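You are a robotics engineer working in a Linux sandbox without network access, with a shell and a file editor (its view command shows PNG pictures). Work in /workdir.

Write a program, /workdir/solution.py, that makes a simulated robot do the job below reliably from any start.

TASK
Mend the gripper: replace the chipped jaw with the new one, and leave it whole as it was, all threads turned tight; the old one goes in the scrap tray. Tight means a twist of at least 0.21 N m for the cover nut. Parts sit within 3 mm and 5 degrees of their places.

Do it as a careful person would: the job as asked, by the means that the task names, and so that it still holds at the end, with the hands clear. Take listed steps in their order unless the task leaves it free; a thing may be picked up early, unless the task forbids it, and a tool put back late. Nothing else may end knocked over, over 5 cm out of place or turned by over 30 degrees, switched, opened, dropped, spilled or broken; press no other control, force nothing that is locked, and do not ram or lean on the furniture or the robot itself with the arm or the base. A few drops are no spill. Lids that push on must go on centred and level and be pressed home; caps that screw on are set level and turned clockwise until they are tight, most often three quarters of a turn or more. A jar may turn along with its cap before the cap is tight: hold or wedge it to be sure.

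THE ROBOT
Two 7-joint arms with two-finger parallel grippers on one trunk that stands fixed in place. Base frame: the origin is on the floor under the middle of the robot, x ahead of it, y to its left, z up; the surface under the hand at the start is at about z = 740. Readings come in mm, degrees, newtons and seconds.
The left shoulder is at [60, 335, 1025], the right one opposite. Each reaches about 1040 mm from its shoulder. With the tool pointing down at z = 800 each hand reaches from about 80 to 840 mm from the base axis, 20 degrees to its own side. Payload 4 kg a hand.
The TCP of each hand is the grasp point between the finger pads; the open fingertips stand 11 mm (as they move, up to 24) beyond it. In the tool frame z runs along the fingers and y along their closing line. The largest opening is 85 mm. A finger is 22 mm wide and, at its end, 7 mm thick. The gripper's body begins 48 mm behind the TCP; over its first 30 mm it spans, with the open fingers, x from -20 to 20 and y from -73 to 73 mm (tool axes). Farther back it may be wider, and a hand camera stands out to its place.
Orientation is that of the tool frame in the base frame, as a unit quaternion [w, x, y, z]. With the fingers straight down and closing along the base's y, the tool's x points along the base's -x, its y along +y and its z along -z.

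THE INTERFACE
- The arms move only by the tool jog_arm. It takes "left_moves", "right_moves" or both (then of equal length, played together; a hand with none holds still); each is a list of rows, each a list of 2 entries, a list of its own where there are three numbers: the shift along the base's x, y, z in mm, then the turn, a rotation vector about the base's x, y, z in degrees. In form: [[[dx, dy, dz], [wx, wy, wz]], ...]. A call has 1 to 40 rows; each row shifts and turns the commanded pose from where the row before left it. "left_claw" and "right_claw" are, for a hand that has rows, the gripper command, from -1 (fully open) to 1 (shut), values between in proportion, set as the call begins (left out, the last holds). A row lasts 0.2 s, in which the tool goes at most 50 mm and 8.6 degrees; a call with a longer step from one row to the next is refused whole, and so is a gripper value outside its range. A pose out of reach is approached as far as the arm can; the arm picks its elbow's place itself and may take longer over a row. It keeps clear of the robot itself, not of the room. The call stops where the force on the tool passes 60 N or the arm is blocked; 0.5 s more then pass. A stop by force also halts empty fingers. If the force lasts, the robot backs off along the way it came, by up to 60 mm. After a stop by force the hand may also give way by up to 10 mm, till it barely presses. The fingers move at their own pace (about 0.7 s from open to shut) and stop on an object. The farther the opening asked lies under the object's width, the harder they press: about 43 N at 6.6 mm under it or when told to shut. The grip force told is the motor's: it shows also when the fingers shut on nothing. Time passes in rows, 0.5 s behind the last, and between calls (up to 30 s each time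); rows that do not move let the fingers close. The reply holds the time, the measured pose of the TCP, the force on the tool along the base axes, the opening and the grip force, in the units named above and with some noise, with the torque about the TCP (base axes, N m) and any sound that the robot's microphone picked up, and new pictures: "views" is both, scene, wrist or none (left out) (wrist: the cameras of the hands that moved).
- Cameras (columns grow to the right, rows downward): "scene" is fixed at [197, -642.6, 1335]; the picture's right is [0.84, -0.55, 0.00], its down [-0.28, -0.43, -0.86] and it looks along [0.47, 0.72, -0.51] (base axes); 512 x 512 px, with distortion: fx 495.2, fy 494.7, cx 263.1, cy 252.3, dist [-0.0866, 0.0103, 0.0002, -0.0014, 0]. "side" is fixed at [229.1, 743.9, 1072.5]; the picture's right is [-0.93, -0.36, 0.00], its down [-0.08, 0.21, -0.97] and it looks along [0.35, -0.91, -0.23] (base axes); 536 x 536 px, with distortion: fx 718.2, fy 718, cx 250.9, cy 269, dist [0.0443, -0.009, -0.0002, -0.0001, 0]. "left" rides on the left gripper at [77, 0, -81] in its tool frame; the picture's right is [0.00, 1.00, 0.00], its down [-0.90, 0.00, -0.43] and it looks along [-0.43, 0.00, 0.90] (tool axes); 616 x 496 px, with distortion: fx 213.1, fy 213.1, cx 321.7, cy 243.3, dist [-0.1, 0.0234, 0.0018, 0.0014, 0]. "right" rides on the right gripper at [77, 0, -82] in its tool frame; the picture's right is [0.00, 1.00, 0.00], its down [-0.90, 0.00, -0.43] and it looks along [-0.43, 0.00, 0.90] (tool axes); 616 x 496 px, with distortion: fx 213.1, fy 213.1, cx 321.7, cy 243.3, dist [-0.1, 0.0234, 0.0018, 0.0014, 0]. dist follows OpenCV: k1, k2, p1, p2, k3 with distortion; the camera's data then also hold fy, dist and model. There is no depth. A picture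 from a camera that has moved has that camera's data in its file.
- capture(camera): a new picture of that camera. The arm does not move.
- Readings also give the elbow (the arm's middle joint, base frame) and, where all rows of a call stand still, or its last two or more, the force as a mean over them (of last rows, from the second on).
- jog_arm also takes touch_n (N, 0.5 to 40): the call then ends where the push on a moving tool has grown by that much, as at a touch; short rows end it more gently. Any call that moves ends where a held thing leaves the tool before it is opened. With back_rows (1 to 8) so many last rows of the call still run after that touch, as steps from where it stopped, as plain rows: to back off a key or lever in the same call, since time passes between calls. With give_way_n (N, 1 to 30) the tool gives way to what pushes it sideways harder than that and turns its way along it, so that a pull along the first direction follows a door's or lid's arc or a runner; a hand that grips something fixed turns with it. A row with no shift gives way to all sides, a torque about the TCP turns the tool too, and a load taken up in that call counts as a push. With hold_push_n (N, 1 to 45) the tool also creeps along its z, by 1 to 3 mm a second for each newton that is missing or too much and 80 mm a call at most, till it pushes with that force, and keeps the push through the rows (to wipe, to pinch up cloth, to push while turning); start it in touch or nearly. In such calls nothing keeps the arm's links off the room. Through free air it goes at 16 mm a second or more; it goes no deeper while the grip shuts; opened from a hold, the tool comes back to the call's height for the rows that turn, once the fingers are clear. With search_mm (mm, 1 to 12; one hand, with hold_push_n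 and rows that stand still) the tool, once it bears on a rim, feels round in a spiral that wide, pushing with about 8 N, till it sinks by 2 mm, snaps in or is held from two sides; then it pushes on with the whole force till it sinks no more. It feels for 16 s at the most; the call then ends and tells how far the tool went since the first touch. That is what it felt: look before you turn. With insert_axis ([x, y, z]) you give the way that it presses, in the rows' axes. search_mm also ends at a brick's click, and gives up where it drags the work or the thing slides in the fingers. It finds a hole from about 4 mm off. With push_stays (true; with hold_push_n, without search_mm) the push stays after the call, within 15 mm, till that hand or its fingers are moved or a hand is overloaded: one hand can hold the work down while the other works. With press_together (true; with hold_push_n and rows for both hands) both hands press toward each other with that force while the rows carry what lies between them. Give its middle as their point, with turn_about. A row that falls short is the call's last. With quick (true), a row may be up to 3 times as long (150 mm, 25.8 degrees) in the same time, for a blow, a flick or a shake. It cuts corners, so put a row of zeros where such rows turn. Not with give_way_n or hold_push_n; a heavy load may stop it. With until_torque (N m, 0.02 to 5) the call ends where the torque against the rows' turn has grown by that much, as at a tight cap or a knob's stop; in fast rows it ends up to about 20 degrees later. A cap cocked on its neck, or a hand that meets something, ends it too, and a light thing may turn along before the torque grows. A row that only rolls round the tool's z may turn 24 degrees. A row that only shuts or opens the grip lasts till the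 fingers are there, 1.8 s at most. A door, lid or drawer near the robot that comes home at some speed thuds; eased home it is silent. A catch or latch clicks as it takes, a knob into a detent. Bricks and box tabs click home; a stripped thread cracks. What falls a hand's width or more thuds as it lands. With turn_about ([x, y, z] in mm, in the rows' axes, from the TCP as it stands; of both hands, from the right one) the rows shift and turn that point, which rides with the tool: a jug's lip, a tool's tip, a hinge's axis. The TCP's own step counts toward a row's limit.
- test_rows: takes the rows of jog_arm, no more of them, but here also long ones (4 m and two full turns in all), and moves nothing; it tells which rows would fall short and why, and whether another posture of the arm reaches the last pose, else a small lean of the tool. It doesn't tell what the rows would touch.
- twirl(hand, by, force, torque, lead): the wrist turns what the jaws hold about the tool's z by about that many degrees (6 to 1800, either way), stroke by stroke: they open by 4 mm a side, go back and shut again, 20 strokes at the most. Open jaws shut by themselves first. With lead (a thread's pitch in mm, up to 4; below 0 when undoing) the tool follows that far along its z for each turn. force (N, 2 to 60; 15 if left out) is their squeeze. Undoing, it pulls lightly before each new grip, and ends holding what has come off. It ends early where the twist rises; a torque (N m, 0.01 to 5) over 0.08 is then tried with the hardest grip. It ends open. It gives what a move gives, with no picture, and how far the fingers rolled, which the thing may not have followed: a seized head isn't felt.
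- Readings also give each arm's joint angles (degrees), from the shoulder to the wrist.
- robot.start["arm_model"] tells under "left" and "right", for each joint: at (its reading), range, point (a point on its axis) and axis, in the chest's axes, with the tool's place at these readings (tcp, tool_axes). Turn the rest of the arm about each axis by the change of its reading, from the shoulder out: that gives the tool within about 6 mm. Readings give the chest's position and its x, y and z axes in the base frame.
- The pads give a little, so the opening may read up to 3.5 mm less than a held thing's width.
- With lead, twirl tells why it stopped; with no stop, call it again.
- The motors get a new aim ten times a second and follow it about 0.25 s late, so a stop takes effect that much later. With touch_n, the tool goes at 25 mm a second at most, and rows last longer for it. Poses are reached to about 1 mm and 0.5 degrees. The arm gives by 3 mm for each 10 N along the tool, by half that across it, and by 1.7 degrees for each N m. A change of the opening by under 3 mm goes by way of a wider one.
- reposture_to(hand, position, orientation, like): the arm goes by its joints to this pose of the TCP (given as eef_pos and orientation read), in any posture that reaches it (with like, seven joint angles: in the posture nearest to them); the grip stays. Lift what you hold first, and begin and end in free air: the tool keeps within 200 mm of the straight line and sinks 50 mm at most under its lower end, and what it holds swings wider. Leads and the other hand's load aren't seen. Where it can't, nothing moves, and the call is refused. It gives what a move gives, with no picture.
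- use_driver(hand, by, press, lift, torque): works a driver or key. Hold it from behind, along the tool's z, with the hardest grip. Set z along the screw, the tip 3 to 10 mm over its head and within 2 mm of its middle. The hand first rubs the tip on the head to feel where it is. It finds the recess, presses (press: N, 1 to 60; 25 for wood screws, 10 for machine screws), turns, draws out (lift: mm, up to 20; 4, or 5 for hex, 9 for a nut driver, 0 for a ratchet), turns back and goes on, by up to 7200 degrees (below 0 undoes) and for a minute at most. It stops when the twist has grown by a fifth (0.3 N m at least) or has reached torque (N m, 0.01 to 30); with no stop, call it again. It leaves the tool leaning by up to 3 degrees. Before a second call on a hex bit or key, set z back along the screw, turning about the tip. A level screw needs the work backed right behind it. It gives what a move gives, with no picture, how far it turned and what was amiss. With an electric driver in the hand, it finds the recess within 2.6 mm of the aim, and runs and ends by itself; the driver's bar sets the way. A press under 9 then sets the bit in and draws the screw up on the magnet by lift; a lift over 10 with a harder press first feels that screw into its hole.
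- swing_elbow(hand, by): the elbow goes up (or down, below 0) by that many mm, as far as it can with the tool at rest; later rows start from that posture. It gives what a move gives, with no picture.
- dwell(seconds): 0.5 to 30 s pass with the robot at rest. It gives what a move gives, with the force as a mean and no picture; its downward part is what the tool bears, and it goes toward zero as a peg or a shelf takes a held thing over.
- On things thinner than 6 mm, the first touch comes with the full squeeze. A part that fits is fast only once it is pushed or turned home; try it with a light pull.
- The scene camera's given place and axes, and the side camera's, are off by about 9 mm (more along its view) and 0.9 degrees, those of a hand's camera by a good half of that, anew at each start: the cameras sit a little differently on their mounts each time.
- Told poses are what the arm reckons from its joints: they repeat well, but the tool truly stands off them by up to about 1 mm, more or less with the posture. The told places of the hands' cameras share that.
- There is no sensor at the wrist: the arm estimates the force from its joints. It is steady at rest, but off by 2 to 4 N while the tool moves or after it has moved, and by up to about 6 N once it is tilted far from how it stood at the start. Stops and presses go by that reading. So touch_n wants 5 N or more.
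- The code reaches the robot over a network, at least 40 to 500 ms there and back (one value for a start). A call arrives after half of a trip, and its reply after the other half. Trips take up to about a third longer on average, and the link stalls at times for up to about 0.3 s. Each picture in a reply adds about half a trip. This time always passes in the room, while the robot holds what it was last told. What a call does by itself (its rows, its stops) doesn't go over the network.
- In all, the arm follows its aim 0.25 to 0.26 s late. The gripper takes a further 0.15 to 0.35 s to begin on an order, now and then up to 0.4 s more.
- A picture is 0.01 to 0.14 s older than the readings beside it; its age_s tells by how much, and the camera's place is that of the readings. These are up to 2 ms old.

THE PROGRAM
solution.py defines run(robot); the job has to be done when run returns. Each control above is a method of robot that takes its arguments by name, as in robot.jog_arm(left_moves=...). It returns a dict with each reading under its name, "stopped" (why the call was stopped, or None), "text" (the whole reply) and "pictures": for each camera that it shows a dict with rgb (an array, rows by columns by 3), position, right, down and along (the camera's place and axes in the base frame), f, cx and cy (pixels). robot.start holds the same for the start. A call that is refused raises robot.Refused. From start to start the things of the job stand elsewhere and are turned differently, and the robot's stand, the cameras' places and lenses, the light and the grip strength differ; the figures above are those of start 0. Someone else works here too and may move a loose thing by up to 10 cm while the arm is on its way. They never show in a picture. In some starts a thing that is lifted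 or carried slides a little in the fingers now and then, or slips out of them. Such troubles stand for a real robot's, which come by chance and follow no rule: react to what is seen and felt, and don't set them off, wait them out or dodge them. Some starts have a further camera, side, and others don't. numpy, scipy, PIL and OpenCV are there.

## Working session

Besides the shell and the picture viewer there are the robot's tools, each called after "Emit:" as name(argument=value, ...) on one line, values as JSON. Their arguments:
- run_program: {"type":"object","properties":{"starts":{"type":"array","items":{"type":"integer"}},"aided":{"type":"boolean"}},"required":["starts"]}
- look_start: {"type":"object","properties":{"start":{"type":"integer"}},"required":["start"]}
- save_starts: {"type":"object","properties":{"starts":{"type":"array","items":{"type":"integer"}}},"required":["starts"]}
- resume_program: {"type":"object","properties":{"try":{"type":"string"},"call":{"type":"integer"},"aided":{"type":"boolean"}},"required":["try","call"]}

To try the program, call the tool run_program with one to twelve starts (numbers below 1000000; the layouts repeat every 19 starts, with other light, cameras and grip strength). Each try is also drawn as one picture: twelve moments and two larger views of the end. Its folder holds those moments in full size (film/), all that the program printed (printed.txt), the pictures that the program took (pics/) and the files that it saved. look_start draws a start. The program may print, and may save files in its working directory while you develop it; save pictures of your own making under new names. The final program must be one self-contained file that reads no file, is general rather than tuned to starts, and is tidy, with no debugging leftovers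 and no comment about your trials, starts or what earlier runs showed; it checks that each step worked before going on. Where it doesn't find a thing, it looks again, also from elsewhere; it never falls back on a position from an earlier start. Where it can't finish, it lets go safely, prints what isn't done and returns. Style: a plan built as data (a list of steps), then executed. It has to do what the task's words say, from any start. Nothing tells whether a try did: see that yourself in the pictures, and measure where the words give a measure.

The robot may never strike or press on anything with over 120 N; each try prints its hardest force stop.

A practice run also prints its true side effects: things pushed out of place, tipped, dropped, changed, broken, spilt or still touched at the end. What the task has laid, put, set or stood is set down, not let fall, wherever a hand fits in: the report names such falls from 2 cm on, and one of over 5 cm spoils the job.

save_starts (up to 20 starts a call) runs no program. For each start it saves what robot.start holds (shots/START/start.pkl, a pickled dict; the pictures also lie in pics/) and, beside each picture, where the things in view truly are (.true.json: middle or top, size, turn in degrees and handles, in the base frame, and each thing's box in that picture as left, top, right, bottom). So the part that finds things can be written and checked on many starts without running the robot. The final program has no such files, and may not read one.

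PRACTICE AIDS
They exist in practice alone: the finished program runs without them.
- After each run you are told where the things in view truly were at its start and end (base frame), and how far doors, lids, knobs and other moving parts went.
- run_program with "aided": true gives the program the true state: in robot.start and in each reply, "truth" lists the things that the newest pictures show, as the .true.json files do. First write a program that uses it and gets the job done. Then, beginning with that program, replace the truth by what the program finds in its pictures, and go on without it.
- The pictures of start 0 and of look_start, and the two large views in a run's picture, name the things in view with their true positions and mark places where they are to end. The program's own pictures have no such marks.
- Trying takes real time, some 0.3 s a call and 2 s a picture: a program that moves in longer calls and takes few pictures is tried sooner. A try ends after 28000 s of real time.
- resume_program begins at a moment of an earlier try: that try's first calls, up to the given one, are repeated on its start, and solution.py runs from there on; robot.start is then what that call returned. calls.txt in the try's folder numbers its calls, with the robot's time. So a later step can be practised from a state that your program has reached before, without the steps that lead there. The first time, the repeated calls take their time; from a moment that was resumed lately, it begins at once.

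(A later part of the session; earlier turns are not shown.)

```bash
cd /workdir && cat src/50_arm.py src/60_bench.py
```

```text
# ---------------------------------------------------------------- the arm

UPPER_ARM, FOREARM, HAND_LENGTH = 421.0, 314.0, 310.0


class Arm:
    """One arm: its readings, the pose that it is commanded to, and its moves."""

    def __init__(self, robot, side):
        self.robot, self.side = robot, side
        self.mirror = 1 if side == 'right' else -1
        self.shoulder = np.array([60.0, -335.0 * self.mirror, 1025.0])
        self.mount_error = np.eye(4)
        self.readings = robot.start
        self.aim, self.moves_since_reset = self.pose, 1

    def reading(self, name):
        return self.readings[f'{self.side}_{name}']

    @property
    def pose(self):
        w, x, y, z = self.reading('orientation')
        return shift(*self.reading('eef_pos')) @ turn(*Rotation.from_quat([x, y, z, w]).as_rotvec(degrees=True))

    @property
    def opening(self):
        return self.reading('grip_width')

    def bearing(self, position):
        """The direction of a point from the shoulder."""
        return math.degrees(math.atan2(*(position - self.shoulder)[1::-1]))

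    def angles(self, pose, near_spin=0.0):
        """The tool's tilt from straight down, and its spin from the middle of the wrist's range."""
        tilt = swing(-UP, pose[:3, 2])
        spin = heading(turn(*-tilt) @ pose) - self.bearing(pose[:3, 3])
        return tilt, near_spin + wrapped(spin - near_spin)

    @property
    def spin(self):
        return self.angles(self.aim, self.mirror * self.reading('joint angles')[6])[1]

    def pointing(self, target, distance, spin, tilt=0.0):
        """The pose that points at a target from a distance, leaning back toward the shoulder."""
        return (shift(*target) @ turn(z=self.bearing(np.array(target))) @ turn(y=-tilt)
                @ shift(z=distance) @ turn(z=spin - 180) @ DOWN)

    def strain(self, poses):
        """How awkward each pose is with the elbow up; infinite if it is out of reach."""
        axes = poses[..., :3, 2]
        to_wrist = poses[..., :3, 3] - HAND_LENGTH * axes - self.shoulder
        span, along = np.linalg.norm(to_wrist, axis=-1), normalised(to_wrist)
        run = (FOREARM ** 2 - UPPER_ARM ** 2 + span[..., None] ** 2) / (2 * span[..., None])
        drop = np.sqrt(np.maximum(FOREARM ** 2 - run ** 2, 0))
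        forearm = normalised(run * along - drop * normalised(UP - along * along[..., 2:]))
        bend, roll, tilt = np.degrees(np.arccos(np.clip([
            (forearm * axes).sum(-1), (normalised(np.cross(axes, forearm)) * poses[..., :3, 1]).sum(-1),
            -axes[..., 2]], -1, 1)))
        possible = (span > 290) & (span < 722) & (bend > 15) & (bend < 112) & (roll < 155) & (tilt < 63)
        return np.where(possible, tilt / 10 + (roll / 110) ** 4 + np.maximum(span - 690, 0) / 8, np.inf)

    def path(self, goals, step, start=None):
        """Poses from the start through the goals, near enough for one row each, within the wrist's range."""
        pose = self.aim if start is None else start
        tilt, spin = self.angles(pose, self.spin if start is None else 0)
        poses = []
        for goal in goals:
            here = np.r_[pose[:3, 3], tilt, spin + self.bearing(pose[:3, 3])]
            pose, (tilt, spin) = goal, self.angles(goal)
            change = np.r_[pose[:3, 3], tilt, spin + self.bearing(pose[:3, 3])] - here
            mm, degrees = np.linalg.norm(change[:3]), np.linalg.norm(change[3:6]) + abs(change[6])
            count = math.ceil(max(1, mm / step, degrees / 8))
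            for at in here + np.outer(np.arange(1, count + 1) / count, change):
                poses.append(shift(*at[:3]) @ turn(*at[3:6]) @ turn(z=at[6] - 180) @ DOWN)
        return poses

    def rows(self, poses):
        moves = [[(b - a)[:3, 3].tolist(), turn_between(a, b).tolist()] for a, b in zip([self.aim, *poses], poses)]
        return {f'{self.side}_moves': moves}

    def can_follow(self, goals):
        poses = self.path(goals, 45)
        poses = poses[::-math.ceil(len(poses) / 40)][::-1]
        try:
            return 'fall short' not in self.robot.test_rows(**self.rows(poses))['text']
        except self.robot.Refused:
            return False

    def jog(self, poses, opening=None, **options):
        """Run through the poses, a row each. Gives why the arm stopped, or None."""
        if opening is not None:
            options[f'{self.side}_claw'] = float(np.clip(1 - 2 * opening / 85, -1, 1))
        for first in range(0, len(poses), 40):
            part = poses[first:first + 40]
            self.readings = self.robot.jog_arm(**self.rows(part), **options)
            self.aim = part[-1]
            stop = self.readings['stopped'] or ('out of reach' if 'out of reach' in self.readings['text'] else None)
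            if stop or 'hold_push_n' in options:
                self.aim, self.moves_since_reset = self.pose, 0
                return stop
        return None

    def go(self, *goals, step=45, **options):
        """Move through free air, where the readings also tell how the commanded pose stands."""
        stop = self.jog([*self.path(goals, step), goals[-1]], **options)
        if stop:
            raise Setback(f'the arm stopped on its way ({stop})')
        self.moves_since_reset += 1
        share = 1 if gap(self.aim, self.pose)[0] > 2 else 1 / min(self.moves_since_reset, 5)
        self.aim = placed(turn(*share * turn_between(self.aim, self.pose)) @ self.aim,
                          (self.aim + share * (self.pose - self.aim))[:3, 3])

    def feel(self, goal, force, step=2.5):
        """Move toward a pose until a touch. Gives why the arm stopped, or None."""
        return self.jog(self.path([goal], step), touch_n=force)

    def roll(self, angle, rise=0.0, lift=0.0, **options):
        """Turn clockwise about the tool's axis, after a lift along it and with a steady rise."""
        shares = np.linspace(0, 1, math.ceil(abs(angle) / 22 + 1.01))[0 if lift else 1:]
        return self.jog([self.aim @ shift(z=-lift - rise * s) @ turn(z=angle * s) for s in shares], **options)

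    def set_opening(self, opening):
        self.jog([self.aim], opening)

    def twirl(self, **options):
        self.readings = self.robot.twirl(hand=self.side, **options)
        self.aim, self.moves_since_reset = self.pose, 0
        return self.readings['stopped'] or ''

    def look(self):
        picture = self.robot.capture(camera=self.side)['pictures'][self.side]
        return View(picture, self.mount_error, self.pose, self.opening)


# ---------------------------------------------------------------- knowing the bench

SURVEYS = [[(560, -330, 130), (580, -100, 130), (560, 130, 130)],
           [(520, 150, -90), (600, -60, 0), (620, -250, -120), (520, -450, 60)]]
CALIBRATION_VIEWS = [(135, 28), (135, 0), (45, 0), (-45, 28), (-45, 0), (-135, 0)]
SEARCH_OFFSETS = [(0, 0), (-110, 0), (0, -180), (0, 180), (110, 0)]


class Bench:
    """Where the things are, how to look for them, and how the hand gets round them."""

    def __init__(self, arm):
        self.arm = arm
        self.where = {}
        self.views = []
        self.held, self.in_hand = None, None

    @property
    def z(self):
        return self.where['housing'][2, 3]

    def seat(self, name):
        return self.where['housing'] @ THINGS[name].seat

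    def middle(self, name):
        return apply(self.where[name], THINGS[name].shape.middle)

    def others(self, *names):
        return [(THINGS[name].shape, pose) for name, pose in self.where.items() if name not in (*names, self.held)]

    def load(self):
        return [(THINGS[self.held].shape, self.arm.pose @ self.in_hand)] if self.held else []

    def room(self, tool, opening, *without):
        """The least distance from the hand, and what it holds, to the bench and the things on it."""
        pieces = [(finger_shape(round(opening)), tool), (WRIST, tool)]
        if self.held:
            pieces.append((THINGS[self.held].shape, tool @ self.in_hand))
        others = self.others(*without)
        return min(min(clearance(shape, pose, others), lowest(shape, pose) - self.z) for shape, pose in pieces)

    def crossing(self, goal, opening):
        """The poses over the hand and over a goal between which the hand can cross, as low as is safe."""
        for z in np.arange(min(self.arm.aim[2, 3], goal[2, 3], 1140), 1150, 10):
            ends = [at_height(pose, max(z, pose[2, 3])) for pose in (self.arm.aim, goal)]
            if all(self.room(pose, opening) > 13 for pose in self.arm.path(ends, 15, start=ends[0])):
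                break
        return ends

    def travel(self, goal, opening):
        """Take the empty hand up, across and down to a pose."""
        self.arm.go(*self.crossing(goal, max(self.arm.opening, opening)), goal, opening=opening)

    def holding(self):
        return self.arm.opening > 5 and self.arm.reading('grip_force') > 5

    def check_grip(self):
        if not self.holding():
            raise Setback(f'the {self.held} slipped out of the fingers')
        self.where[self.held] = self.arm.pose @ self.in_hand

    def look_at(self, target, spin, height, tilt=0):
        """A view of a point from about the given height over the bench, leaning as far as the reach needs."""
        for angle, more in itertools.product(range(tilt, 60, 4), (0, 30, 60)):
            distance = (self.z + height + more - target[2]) / math.cos(math.radians(angle))
            pose = self.arm.pointing(target, max(distance, 60), spin, angle)
            if np.isfinite(self.arm.strain(pose)) and self.room(pose, 85) > 20:
                self.travel(pose, 85)
                return [self.arm.look()]
        return []

    def look_round(self, target, spins, height):
        """Views of a point from several sides, beginning with the side that the wrist is turned to."""
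        return [view for spin in sorted(spins, reverse=bool(self.arm.spin > 0))
                for view in self.look_at(target, spin, height)]

    def find_gripper(self):
        """Survey the bench, then measure the gripper and the hand camera's mounting from close by."""
        arm, survey = self.arm, []
        for targets, enough in zip(SURVEYS, (LIKE_ENOUGH / 2, LIKE_ENOUGH / 4)):
            for x, y, spin in targets:
                arm.go(arm.pointing((x, y, BENCH_Z), 320, spin, 15), opening=85)
                survey.append(arm.look())
            pose, match = find_standing(GRIPPER, survey, [], np.array([560, -100]), 600)
            if match > enough:
                break
        else:
            raise Impasse('the gripper is not to be seen')
        self.where = {name: pose @ seat for name, seat in AS_FOUND.items()}
        close = [view for spin, tilt in CALIBRATION_VIEWS for view in self.look_at(self.middle('cover'), spin, 168, tilt)]
        arm.mount_error, pose = calibrate(close, GRIPPER.shape, pose)
        evidence = [Evidence(view, [(HOUSING, pose), (COVER, pose @ AS_FOUND['cover'])]) for view in close]
        either_way = np.array([pose, pose @ turn(z=180)])
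        chipped = sum(e.scores(CHIPPED_JAW, either_way @ AS_FOUND['chipped jaw'])
                      + e.scores(JAW, either_way @ AS_FOUND['good jaw']) for e in evidence)
        pose = either_way[chipped.argmax()]
        if likeness(close, GRIPPER.shape, pose, []) < SURE:
            raise Setback('the gripper could not be measured')
        self.where = {name: pose @ seat for name, seat in AS_FOUND.items()}
        for view in survey:
            view.mount(arm.mount_error)
        self.views = survey
        for name in ('leaflet', 'tray', 'new jaw'):
            found, match = find_standing(THINGS[name], survey, self.others(), pose[:3, 3], 700)
            if match > LIKE_ENOUGH:
                self.where[name] = at_height(found, self.z)
            elif name != 'leaflet':
                self.search(name, self.middle('housing'), 500)

    def floor_under(self, point, others):
        """The spot under a point on the bench, or on the thing that is there."""
        depths = [solid.cast(apply(inverse(pose), point), -pose[2, :3])[0] for shape, pose in others
                  for solid in shape.solids]
        return point - UP * min(point[2] - self.z, *depths)

    def settled(self, name, pose, evidence):
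        """Of the poses near a roughly measured one that a thing can stay in, the one that suits the views best."""
        thing, others, views = THINGS[name], self.others(name), [e.view for e in evidence]
        shape, sliding = thing.shape, leeway(2, 2, yaw=4)
        if not thing.grips:
            return fit_pose(views, shape, at_height(pose, self.z), others, sliding)
        seat, flat, choices = self.seat(name), laid_flat(shape, pose), []
        seated = lean(flat[:3, 2]) < 1 and (abs(flat - seat)[:3, 3] < (8, 8, 2.2)).all()
        if clearance(shape, pose, others) < 5:
            choices.append((fit_pose(views, shape, at_height(flat, seat[2, 3]) if seated else flat, others, sliding), 0.9))
            if math.radians(gap(pose, flat)[1]) * shape.radius > 2:
                choices.append((pose, 0.8))
        spot = self.floor_under(apply(pose, shape.middle) + 5 * UP, others)
        if not choices or (not seated and lowest(shape, pose) < spot[2] + 20):
            for rest in rests_of(name):
                strewn = [resting(shape, turn(z=angle) @ rest.orientation, RANDOM.normal(spot, (2.5, 2.5, 0)))
                          for angle in range(0, 360, 2)]
                climbed = climb(evidence, shape, strewn, 3 * sliding)[:3]
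                choices.append((best_fit(evidence, shape, climbed, others, sliding), 1))
        poses, weights = zip(*choices)
        return poses[np.argmax(merits(evidence, shape, poses, others) * weights)]

    def note(self, name, pose):
        """Note a measured pose. A nut is round, so its y axis is taken level, or like the housing's."""
        if THINGS[name].shape is NUT:
            across_it = self.where['housing'][:3, 1] if abs(pose[2, 2]) > 0.999 else np.cross(UP, pose[:3, 2])
            x, y, _ = across_it @ pose[:3, :3]
            pose = pose @ turn(z=math.degrees(math.atan2(-x, y)))
        self.where[name] = pose

    def recognise(self, name, guesses, enough=SURE):
        """Tell whether the last views show a thing near one of some poses, and note where."""
        if not self.views:
            return False
        thing, others = THINGS[name], self.others(name)
        evidence = [Evidence(view, others) for view in self.views]
        motions = leeway(3, 3, 2, 3, 3, 5) if thing.grips else leeway(3, 3, yaw=5)
        climbed = climb(evidence, thing.shape, guesses, 2 * motions)[0]
        pose = self.settled(name, best_fit(evidence, thing.shape, [*guesses, climbed], others, motions), evidence)
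        if credence(self.views, thing, pose, others) < enough:
            return False
        self.note(name, pose)
        return True

    def search(self, name, near, span):
        """Look for a thing in any pose: round a point, then from farther off, and closely at whatever shows."""
        thing, others, best = THINGS[name], self.others(name), 0.0

        def evidence_round(point, height):
            return [Evidence(view, others) for view in self.look_round(point, (-120, 0, 120), height)]

        for offset, enough in zip(SEARCH_OFFSETS, np.linspace(SURE, LIKE_ENOUGH, len(SEARCH_OFFSETS))):
            centre = np.r_[near[:2] + offset, self.z + 20]
            wide = evidence_round(centre, 200)
            for spot in likely_spots(wide, thing, centre, span):
                close = np.linalg.norm((spot - centre)[:2]) > 50 and evidence_round(spot, 180) or wide
                spot, *_ = *likely_spots(close, thing, spot, 25), spot
                pose = self.settled(name, search_pose(close, thing.shape, spot, others, standing=not thing.grips), close)
                views = [e.view for e in close]
                match = credence(views, thing, pose, others)
                if match > best:
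                    best, best_pose, self.views = match, pose, views
                if best > enough:
                    break
            if best > enough:
                return self.note(name, best_pose)
        raise Impasse(f'the {name} is not to be seen')

    def locate(self, name, *guesses):
        """Measure where a thing is now: where it was last, at one of the guesses, or wherever it has got to."""
        near = self.middle(name)
        self.views = self.look_round(near, (-90, 90), 170)
        if not self.recognise(name, [self.where[name], *guesses]):
            self.search(name, near, 300)

    def realign(self, name, view):
        """Measure the housing or the tray from right over it; gives the motion from where it was thought to be."""
        shape, before, others = THINGS[name].shape, self.where[name], self.others(name) + self.load()
        evidence, guesses = [Evidence(view, others)], [before]
        if name == 'tray':
            guesses.append(climb(evidence, shape, guesses, leeway(50, 50, yaw=15), 400)[0])
        pose = best_fit(evidence, shape, guesses, others, leeway(3, 3, yaw=2))
        if likeness([view], shape, pose, others) < LIKE_ENOUGH / 2:
            raise Setback(f'the {name} is no longer where it was')
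        for other in self.where:
            if other == name or np.linalg.norm((self.where[other] - before)[:2, 3]) < 60:
                self.where[other] = pose @ inverse(before) @ self.where[other]
        return pose @ inverse(before)

    def free_spots(self, name):
        """Spots that the last views show bare and that suit a part, each with a cost; the best first."""
        radius = np.linalg.norm(THINGS[name].shape.corners[:, :2], axis=1).max() + 30
        centre = self.where['housing'][:3, 3]
        spots = centre + np.mgrid[-300:41:20, -340:341:20, 0:1].reshape(3, -1).T
        probes = spots[:, None] + level([(0, 0), *circle(radius / 2, sides=8), *circle(radius - 10, sides=16)], 0)
        bare = np.any([view.shows_bench(probes) for view in self.views], 0).all(1)
        costs = np.linalg.norm(spots - centre, axis=1) / 100 + np.linalg.norm(spots - self.middle(name), axis=1) / 50
        for other in self.where.keys() - {name}:
            bare &= THINGS[other].shape.distance(apply(inverse(self.where[other]), spots + 5 * UP)) > radius
            mine, its = spots - centre, (self.middle(other) - centre) * (1, 1, 0)
            if other != 'leaflet' and np.linalg.norm(its) > 60:
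                # Neither thing should have to be carried over the other on its way to the gripper.
                costs += np.maximum(radius + 25 - np.minimum(off_lane(mine, its), off_lane(its, mine)), 0) / 25
        return [(costs[i], spots[i]) for i in np.argsort(costs) if bare[i]]
```

```bash
cd /workdir && cat src/70_job.py
```

```text
# ---------------------------------------------------------------- handling the parts

SLACK = 8               # how much wider than a part the fingers open
STANDOFF = 42           # from how far back the hand closes in on a part
THREAD_LENGTH, PITCH = 6.0, 1.0
STROKE = 230            # how far the wrist turns a nut in one go
STROKE_LEAD = PITCH * STROKE / 360
# N m. A nut is tight from 0.21 on; a little less is asked at each try, as weak fingers may slip first.
TIGHTENING_TORQUES = np.linspace(0.42, 0.31, 12)
Goal = namedtuple('Goal', 'pose place cost onward_grips', defaults=(0.0, ()))


class Fitter:
    """Moves the gripper's parts with the right hand."""

    def __init__(self, robot):
        self.arm, self.idle_arm = Arm(robot, 'right'), Arm(robot, 'left')
        self.bench = Bench(self.arm)
        self.troubles = Setback, robot.Refused
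        self.tight, self.last_places, self.failed_grips = set(), {}, []

    # ------------------------------------------------ choosing a way

    def on_stud(self, name):
        """Tell whether a part is a nut that sits on its stud."""
        pose = self.bench.where[name]
        if THINGS[name].shape is NUT and lean(pose[:3, 2]) < 10:
            x, y, z = (pose - self.bench.seat(name))[:3, 3]
            return math.hypot(x, y) < 3 and abs(z) < THREAD_LENGTH + 2
        return False

    def is_at(self, name, place):
        thing, pose = THINGS[name], self.bench.where[name]
        if place == 'seat':
            gaps = [gap(pose, self.bench.seat(name) @ turn(z=angle)) for angle in thing.turns]
            return any(mm < 2.3 and degrees < 4 for mm, degrees in gaps)
        if place == 'tray':
            x, y, z = apply(inverse(self.bench.where['tray']) @ pose, thing.shape.corners).T
            return abs(x).max() < 74 and abs(y).max() < 59 and z.min() < 8
        return lean(pose[:3, 2]) < 1 and abs(pose[2, 3] - self.bench.z) < 1

    def seat_goals(self, name):
        thing = THINGS[name]
        rise = THREAD_LENGTH if thing.shape is NUT else 0
        play = -0.6 if thing.shape is JAW else 0
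        return [Goal(self.bench.seat(name) @ shift(play, 0, rise) @ turn(z=angle), 'seat') for angle in thing.turns]

    def goals(self, name, place, rests):
        """The goals that set a part down in the tray or on the bench in one of these ways."""
        bench = self.bench
        if place == 'tray':
            spots = [(math.hypot(x, y) / 20, apply(bench.where['tray'], (x, y, 4)))
                     for x in (-24, 0, 24) for y in (-12, 0, 12)]
        else:
            spots = bench.free_spots(name)
            spots = spots[:3] + spots[3::len(spots) // 8 + 1]
        turns = [turn(z=heading(bench.where[name]) + angle) for angle in ALL_ROUND]
        goals = []
        for (cost, spot), rest, turned in itertools.product(spots, rests, turns):
            pose = resting(THINGS[name].shape, turned @ rest.orientation, spot)
            onward_grips = rest.onward_grips if place == 'bench' else ()
            if onward_grips:
                cost += 2 * self.arm.strain(pose @ [grip.pose for grip in onward_grips]).min()
            goals.append(Goal(pose, place, cost + lean(pose[:3, 2]) / 30, onward_grips))
        return [goal for goal in goals if np.isfinite(goal.cost)]

    def options(self, name, place):
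        """Sets of grips and goals for a part: its place itself, then ever smaller steps toward standing it up."""
        thing, pose, on_stud = THINGS[name], self.bench.where[name], self.on_stud(name)
        standing, lying = ([rest for rest in rests_of(name) if rest.regrips == count] for count in (0, 1))
        as_it_is = [self.nearest_rest(name)]
        if place == 'seat' and (on_stud or lean(pose[:3, 2]) < 1):
            yield TURNING_GRIPS if thing.shape is NUT else thing.grips, self.seat_goals(name)
        if place == 'tray':
            yield thing.grips, self.goals(name, 'tray', standing + lying + as_it_is)
        for rests in (standing, lying, as_it_is):
            yield TURNING_GRIPS if on_stud else thing.grips, self.goals(name, 'bench', rests)
        if not on_stud:
            yield rough_grips(thing.shape, pose), self.goals(name, 'bench', as_it_is)

    def nearest_rest(self, name):
        return max(rests_of(name), key=lambda rest: rest.orientation[2, :3] @ self.bench.where[name][2, :3])

    def choose_way(self, name, place):
        for grips, goals in self.options(name, place):
            for way in self.ways(name, grips, goals):
                return way
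        raise Impasse(f'the hand finds no way to take the {name}')

    def room_to_grip(self, pose, grip, *without):
        return min(self.bench.room(pose @ grip.pose @ shift(z=-back), grip.width + SLACK, *without)
                   for back in (0, 15, STANDOFF))

    def ways(self, name, grips, goals):
        """The pairs of a grip and a goal that the hand has room for and the arm can follow, the easiest first."""
        arm, pose = self.arm, self.bench.where[name]
        grips = [grip for grip in grips if np.isfinite(arm.strain(pose @ grip.pose))]
        if not (grips and goals):
            return

        @functools.cache
        def room_to_pick(i):
            return self.room_to_grip(pose, grips[i])

        @functools.cache
        def leads_on(j):
            there, onward_grips = goals[j].pose, goals[j].onward_grips
            return not onward_grips or any(arm.strain(there @ grip.pose) < 8.5
                                           and self.room_to_grip(there, grip, name) > 0.5 for grip in onward_grips)

        holds = np.array([grip.pose for grip in grips])
        costs = np.array([goal.cost + gap(pose, goal.pose)[1] / 90 + arm.strain(goal.pose @ holds) for goal in goals])
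        costs += arm.strain(pose @ holds) + [grip.cost for grip in grips]
        for failed in self.failed_grips:
            costs += [3 * np.less(gap(tool, failed), (12, 12)).all() for tool in pose @ holds]
        hands = hand_corners(grips)
        over_bench = np.array([(hands @ goal.pose[2, :3]).min(1) + goal.pose[2, 3] - self.bench.z for goal in goals])
        for margin in (2.0, 0.3):
            fitting = np.isfinite(costs) & (over_bench > margin)
            pairs = ((grips[i], goals[j]) for j, i in np.argwhere(fitting)[np.argsort(costs[fitting])]
                     if room_to_pick(i) > margin and leads_on(j))
            pairs = (pair for pair in itertools.islice(pairs, 600) if self.room_to_grip(pair[1].pose, pair[0], name) > 0.3)
            for grip, goal in itertools.islice(pairs, 40):
                start, end = pose @ grip.pose, goal.pose @ grip.pose
                top = max(start[2, 3], end[2, 3]) + (30 if THINGS[name].shape is NUT else 75)
                if arm.can_follow([start @ shift(z=-STANDOFF), start, at_height(start, top), at_height(end, top), end]):
                    yield grip, goal

    # ------------------------------------------------ picking and placing

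    def reach_for(self, name, grip):
        """Take a last look at a part, and bring the open fingers round it."""
        arm, bench, shape = self.arm, self.bench, THINGS[name].shape
        pose, others = bench.where[name], bench.others(name)
        bench.travel(pose @ grip.pose @ shift(z=-STANDOFF), grip.width + SLACK)
        view = arm.look()
        if lean(pose[:3, 2]) < 1:
            pose = fit_pose([view], shape, pose, others, leeway(2, 2, yaw=3))
        else:
            pose = fit_pose([view, view, *bench.views], shape, pose, others, leeway(2, 2, 1, 2, 2, 4))
        if likeness([view], shape, pose, others) < LIKE_ENOUGH / 2:
            raise Setback(f'the {name} is no longer where it was')
        bench.where[name] = pose
        arm.go(pose @ grip.pose @ shift(z=-STANDOFF + 10), pose @ grip.pose, step=5, touch_n=10)

    def close_on(self, name, grip):
        self.arm.set_opening(0)
        if not self.bench.holding() or abs(self.arm.opening - grip.width) > grip.tolerance:
            raise Setback(f'the fingers did not get hold of the {name}')

    def pick(self, name, grip):
        """Grip a part, unscrew it if it is on its thread, and lift it clear."""
        arm, bench = self.arm, self.bench
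        self.failed_grips.append(bench.where[name] @ grip.pose)
        self.reach_for(name, grip)
        if self.on_stud(name):
            self.unscrew(name)
            offset = ZERO
        else:
            self.close_on(name, grip)
            offset = (inverse(arm.pose) @ bench.where[name] @ grip.pose)[:3, 3] * (1, 0, 1)
        bench.held, bench.in_hand = name, shift(*offset) @ inverse(grip.pose)
        self.lift_clear()
        self.failed_grips.clear()

    def lift_clear(self):
        arm, bench = self.arm, self.bench
        bench.check_grip()
        arm.go(shift(z=self.way_out(bench.held, bench.where[bench.held], 14)) @ arm.aim, step=5, touch_n=20)
        bench.check_grip()

    def way_out(self, name, pose, margin):
        """How far a part must rise from a pose to be clear of everything by a margin."""
        shape, others = THINGS[name].shape, self.bench.others(name)
        rises = (rise for rise in range(14, 150, 2) if clearance(shape, shift(z=rise) @ pose, others) > margin)
        return next(rises, 150)

    def check_hold(self, view):
        """Measure how the held part sits in the fingers. Tell whether it has slid down or swung."""
        bench, tool = self.bench, self.arm.pose
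        bench.check_grip()
        shape, pose, others = THINGS[bench.held].shape, tool @ bench.in_hand, bench.others()
        evidence = Evidence(view, others)
        slid = np.array([shift(z=-drop) @ pose for drop in range(-4, 40, 2)])
        slid = slid[np.argsort(-evidence.scores(shape, slid))[:2]]
        swung = climb([evidence], shape, slid, leeway(z=2) + leeway(pitch=8, axes=tool), 60)[0]
        play = leeway(0.4, 0.4, 0.4, 0.2, 0.4, 0.3, axes=tool)
        fits = np.array([fit_pose([view], shape, guess, others, play) for guess in (pose, *slid, swung)])
        merits = evidence.scores(shape, fits).clip(0) * [likeness([view], shape, fit, others) for fit in fits]
        best = np.argmax(merits * (1.2, 1, 1, 1 / 1.2))
        if best:
            bench.in_hand = inverse(tool) @ fits[best]
        return best > 0

    def carry(self, pose):
        """Lift the held part as high as its way needs, and take it across and down to a pose or a touch."""
        arm, bench = self.arm, self.bench
        start, end = bench.crossing(pose @ inverse(bench.in_hand), arm.opening)
        arm.go(start, step=15)
        if self.check_hold(arm.look()):
            start, end = bench.crossing(pose @ inverse(bench.in_hand), arm.opening)
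        arm.go(start, end, step=30)
        bench.check_grip()
        goal = pose @ inverse(bench.in_hand)
        if end[2, 3] > goal[2, 3] + 1 and arm.feel(goal, 8, step=5):
            bench.check_grip()
            arm.go(shift(z=12) @ arm.aim, step=6)

    def put(self, name, goal, place):
        """Carry the held part to a goal, feel it down onto it and let go."""
        arm, bench = self.arm, self.bench
        onto_stud = THINGS[name].shape is NUT and place == 'seat'
        hover = shift(z=self.way_out(name, goal, 5))
        self.carry(hover @ goal)
        for _ in range(4):
            view = arm.look()
            self.check_hold(view)
            if place in ('seat', 'tray'):
                goal = bench.realign('housing' if place == 'seat' else 'tray', view) @ goal
            over_it = hover @ goal @ inverse(bench.in_hand)
            arm.go(*bench.crossing(over_it, arm.opening) if gap(arm.aim, over_it)[0] > 8 else [], over_it, step=10)
            if self.lower(name, goal, snug=place == 'seat') and (not onto_stud or self.start_thread(name)):
                return self.tighten(name) if onto_stud else self.let_go()
            arm.go(at_height(arm.aim, over_it[2, 3]), step=5, touch_n=20)
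        raise (Impasse if place == 'seat' else Setback)(f'the {name} does not go down into its place')

    def lower(self, name, goal, snug):
        """Lower the held part until it bears, feeling for the way in if the fit is snug. Tell if it is down."""
        arm, bench = self.arm, self.bench

        def height():
            bench.check_grip()
            return lowest(THINGS[name].shape, bench.where[name]) - lowest(THINGS[name].shape, goal)

        bench.check_grip()
        arm.feel(shift(z=-6) @ goal @ inverse(bench.in_hand), 6)
        before = math.inf
        while snug and 1.5 < height() < before - 2:
            before = height()
            arm.jog([arm.aim] * 3, hold_push_n=10, search_mm=3, insert_axis=[0, 0, -1])
        if height() > 7:
            self.check_hold(arm.look())
        return height() < (7 if snug else 14)

    def let_go(self):
        arm, bench = self.arm, self.bench
        bench.held = None
        if bench.holding():
            arm.set_opening(arm.opening + SLACK)
        arm.jog(arm.path([arm.aim @ shift(z=-STANDOFF)], 12))

    def set_aside(self, name):
        """Put the held part on a free spot of the bench, standing or as it hangs."""
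        hold = inverse(self.bench.in_hand)
        goals = self.goals(name, 'bench', [rests_of(name)[0], self.nearest_rest(name)])
        costs = [goal.cost + self.arm.strain(goal.pose @ hold) for goal in goals]
        if not np.isfinite(costs).any():
            raise Setback(f'there is no free spot for the {name}')
        self.lift_clear()
        self.put(name, goals[np.argmin(costs)].pose, 'bench')

    def free_hand(self):
        """After a setback: set what is still held aside, or else down where it is, and back away."""
        arm, bench, name = self.arm, self.bench, self.bench.held
        if name and bench.holding():
            with contextlib.suppress(*self.troubles):
                return self.set_aside(name)
        if name and bench.holding():
            arm.feel(at_height(arm.aim, bench.z), 6)
            bench.where[name] = arm.pose @ bench.in_hand
        elif name:
            # It fell somewhere between where it was last felt and where it was missed.
            bench.where[name] = placed(bench.where[name], (bench.where[name] + arm.pose @ bench.in_hand)[:3, 3] / 2)
        self.let_go()

    # ------------------------------------------------ the nuts

    def is_on_thread(self):
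        """Pull lightly at the nut in the fingers."""
        start = self.arm.pose
        self.arm.feel(shift(z=5) @ self.arm.aim, 8, step=2)
        return self.arm.pose[2, 3] - start[2, 3] < 2.5

    def nut_rise(self, name):
        return np.clip((self.bench.where[name] - self.bench.seat(name))[2, 3], 0, THREAD_LENGTH)

    def reach_round_nut(self, name, rise, spin):
        """Open the fingers, turn the wrist back and bring them round a nut that is so far up its thread."""
        arm, bench = self.arm, self.bench
        bench.where[name] = shift(z=rise) @ bench.seat(name)
        if bench.holding():
            arm.set_opening(NUT_WIDTH + SLACK)
        if arm.roll(arm.spin - spin, lift=11, opening=NUT_WIDTH + SLACK):
            raise Setback('the wrist could not turn back')
        arm.go(arm.pointing((bench.where[name] @ TURNING_GRIPS[0].pose)[:3, 3], 0, spin), step=6)

    def unscrew(self, name):
        """Turn a nut anticlockwise, stroke by stroke, until it comes off in the fingers."""
        self.tight.discard(name)
        for rise in self.nut_rise(name) + STROKE_LEAD * np.arange(16):
            self.reach_round_nut(name, min(rise, THREAD_LENGTH), -STROKE / 2)
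            self.close_on(name, TURNING_GRIPS[0])
            self.arm.roll(-STROKE, rise=2)
            if not self.is_on_thread():
                return
        raise Impasse(f'the {name} does not come off its stud')

    def start_thread(self, name):
        """Give the held nut its first turn on the stud. Tell whether the thread has caught."""
        angle = self.arm.spin + STROKE / 2
        self.arm.roll(angle, until_torque=0.35)
        self.bench.where[name] = shift(z=THREAD_LENGTH - PITCH * angle / 360) @ self.bench.seat(name)
        return self.is_on_thread()

    def tighten(self, name):
        """Run a nut down its thread, stroke by stroke, and twist it tight."""
        arm, bench = self.arm, self.bench
        bench.held = None
        for rise in np.arange(self.nut_rise(name), -STROKE_LEAD, -STROKE_LEAD):
            self.reach_round_nut(name, max(rise, 0), STROKE / 2)
            self.close_on(name, TURNING_GRIPS[0])
            if arm.roll(STROKE, rise=-STROKE_LEAD, until_torque=0.35) and rise < STROKE_LEAD:
                break
        # Starting from here, the opening fingers stay clear of the cover's boss.
        spin = (heading(bench.where['housing']) + 45 - arm.bearing(bench.middle(name))) % 180 - 90
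        for torque in TIGHTENING_TORQUES:
            self.reach_round_nut(name, 0, spin)
            if 'torque asked for' in arm.twirl(by=90, force=40, torque=float(torque), lead=PITCH):
                self.tight.add(name)
                return self.let_go()
        raise Setback(f'the {name} is not tight yet')

    # ------------------------------------------------ the steps: each tells whether it finds its work done

    def park_idle_arm(self):
        self.idle_arm.go(self.idle_arm.pointing((380, 500, 1100), 0, np.clip(self.idle_arm.spin, -130, 130)))
        return True

    def survey(self):
        self.bench.find_gripper()
        return True

    def bring(self, name, place):
        """Look whether a part is at a place. If it is not, take it there, or at least stand it up."""
        bench = self.bench
        if place == 'tray':
            bench.locate('tray')
        bench.locate(name, *self.last_places.get(name, ()))
        needs_turning = THINGS[name].shape is NUT and place == 'seat' and name not in self.tight
        if self.is_at(name, place) and not needs_turning:
            return True
        grip, goal = self.choose_way(name, place)
        self.last_places[name] = bench.where[name], goal.pose
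        if needs_turning and self.on_stud(name):
            self.reach_for(name, grip)
            self.tighten(name)
        else:
            self.pick(name, grip)
            self.put(name, goal.pose, goal.place)
        return False

    def inspect(self, *names):
        bench = self.bench
        bench.views = bench.look_round(bench.seat('cover')[:3, 3], (-90, 0, 90), 170)
        for name in names:
            seat = bench.seat(name)
            if not bench.recognise(name, [seat], LIKE_ENOUGH) or gap(bench.where[name], seat)[0] > 5:
                raise Impasse(f'the {name} is out of its place')
        return True

    def withdraw(self):
        self.bench.travel(self.arm.pointing((450, -300, 1050), 0, 0), 85)
        return True

    def carry_out(self, step):
        """Repeat a step's action until it finds its work done; tell whether it did."""
        patience = PATIENCE
        while patience > 0:
            try:
                if step.action(self, *step.arguments):
                    return True
                patience -= 1
            except self.troubles as trouble:
                print(f'Setback: {trouble}.')
                patience -= PATIENCE / 2 if isinstance(trouble, Impasse) else 1
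                self.free_hand()
        return False


# ---------------------------------------------------------------- the plan

PATIENCE = 16           # how often a step is tried
FALLBACKS = 2           # how often the work may go back to an earlier step, where a step fails
Step = namedtuple('Step', 'title action arguments fall_back', defaults=((), None))
OPEN_UP = Step('lift off the cover', Fitter.bring, ('cover', 'bench'))
PLAN = [
    Step('move the left hand out of the way', Fitter.park_idle_arm),
    Step('find the gripper, the new jaw and the scrap tray', Fitter.survey),
    Step('unscrew the first cover nut', Fitter.bring, ('first nut', 'bench')),
    Step('unscrew the second cover nut', Fitter.bring, ('second nut', 'bench')),
    OPEN_UP,
    Step('take out the drive wedge', Fitter.bring, ('wedge', 'bench')),
    Step('put the chipped jaw in the scrap tray', Fitter.bring, ('chipped jaw', 'tray')),
    Step('see that the good jaw is in its place', Fitter.bring, ('good jaw', 'seat')),
    Step('set in the new jaw', Fitter.bring, ('new jaw', 'seat'), OPEN_UP),
    Step('put back the drive wedge', Fitter.bring, ('wedge', 'seat'), OPEN_UP),
    Step('put back the cover', Fitter.bring, ('cover', 'seat'), OPEN_UP),
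    Step('see that both jaws stand out of the cover', Fitter.inspect, ('good jaw', 'new jaw'), OPEN_UP),
    Step('screw the second cover nut tight', Fitter.bring, ('second nut', 'seat')),
    Step('screw the first cover nut tight', Fitter.bring, ('first nut', 'seat')),
    Step('see that the chipped jaw is still in the tray', Fitter.bring, ('chipped jaw', 'tray')),
    Step('take the hand away', Fitter.withdraw),
]


def run(robot):
    fitter, steps, fallbacks = Fitter(robot), PLAN, FALLBACKS
    while steps:
        if fitter.carry_out(steps[0]):
            steps = steps[1:]
        elif steps[0].fall_back and fallbacks:
            steps, fallbacks = PLAN[PLAN.index(steps[0].fall_back):], fallbacks - 1
        else:
            fitter.carry_out(PLAN[-1])
            print('Not done:', '; '.join(step.title for step in steps[:-1] or steps))
            return
    print('The gripper is mended.')
```

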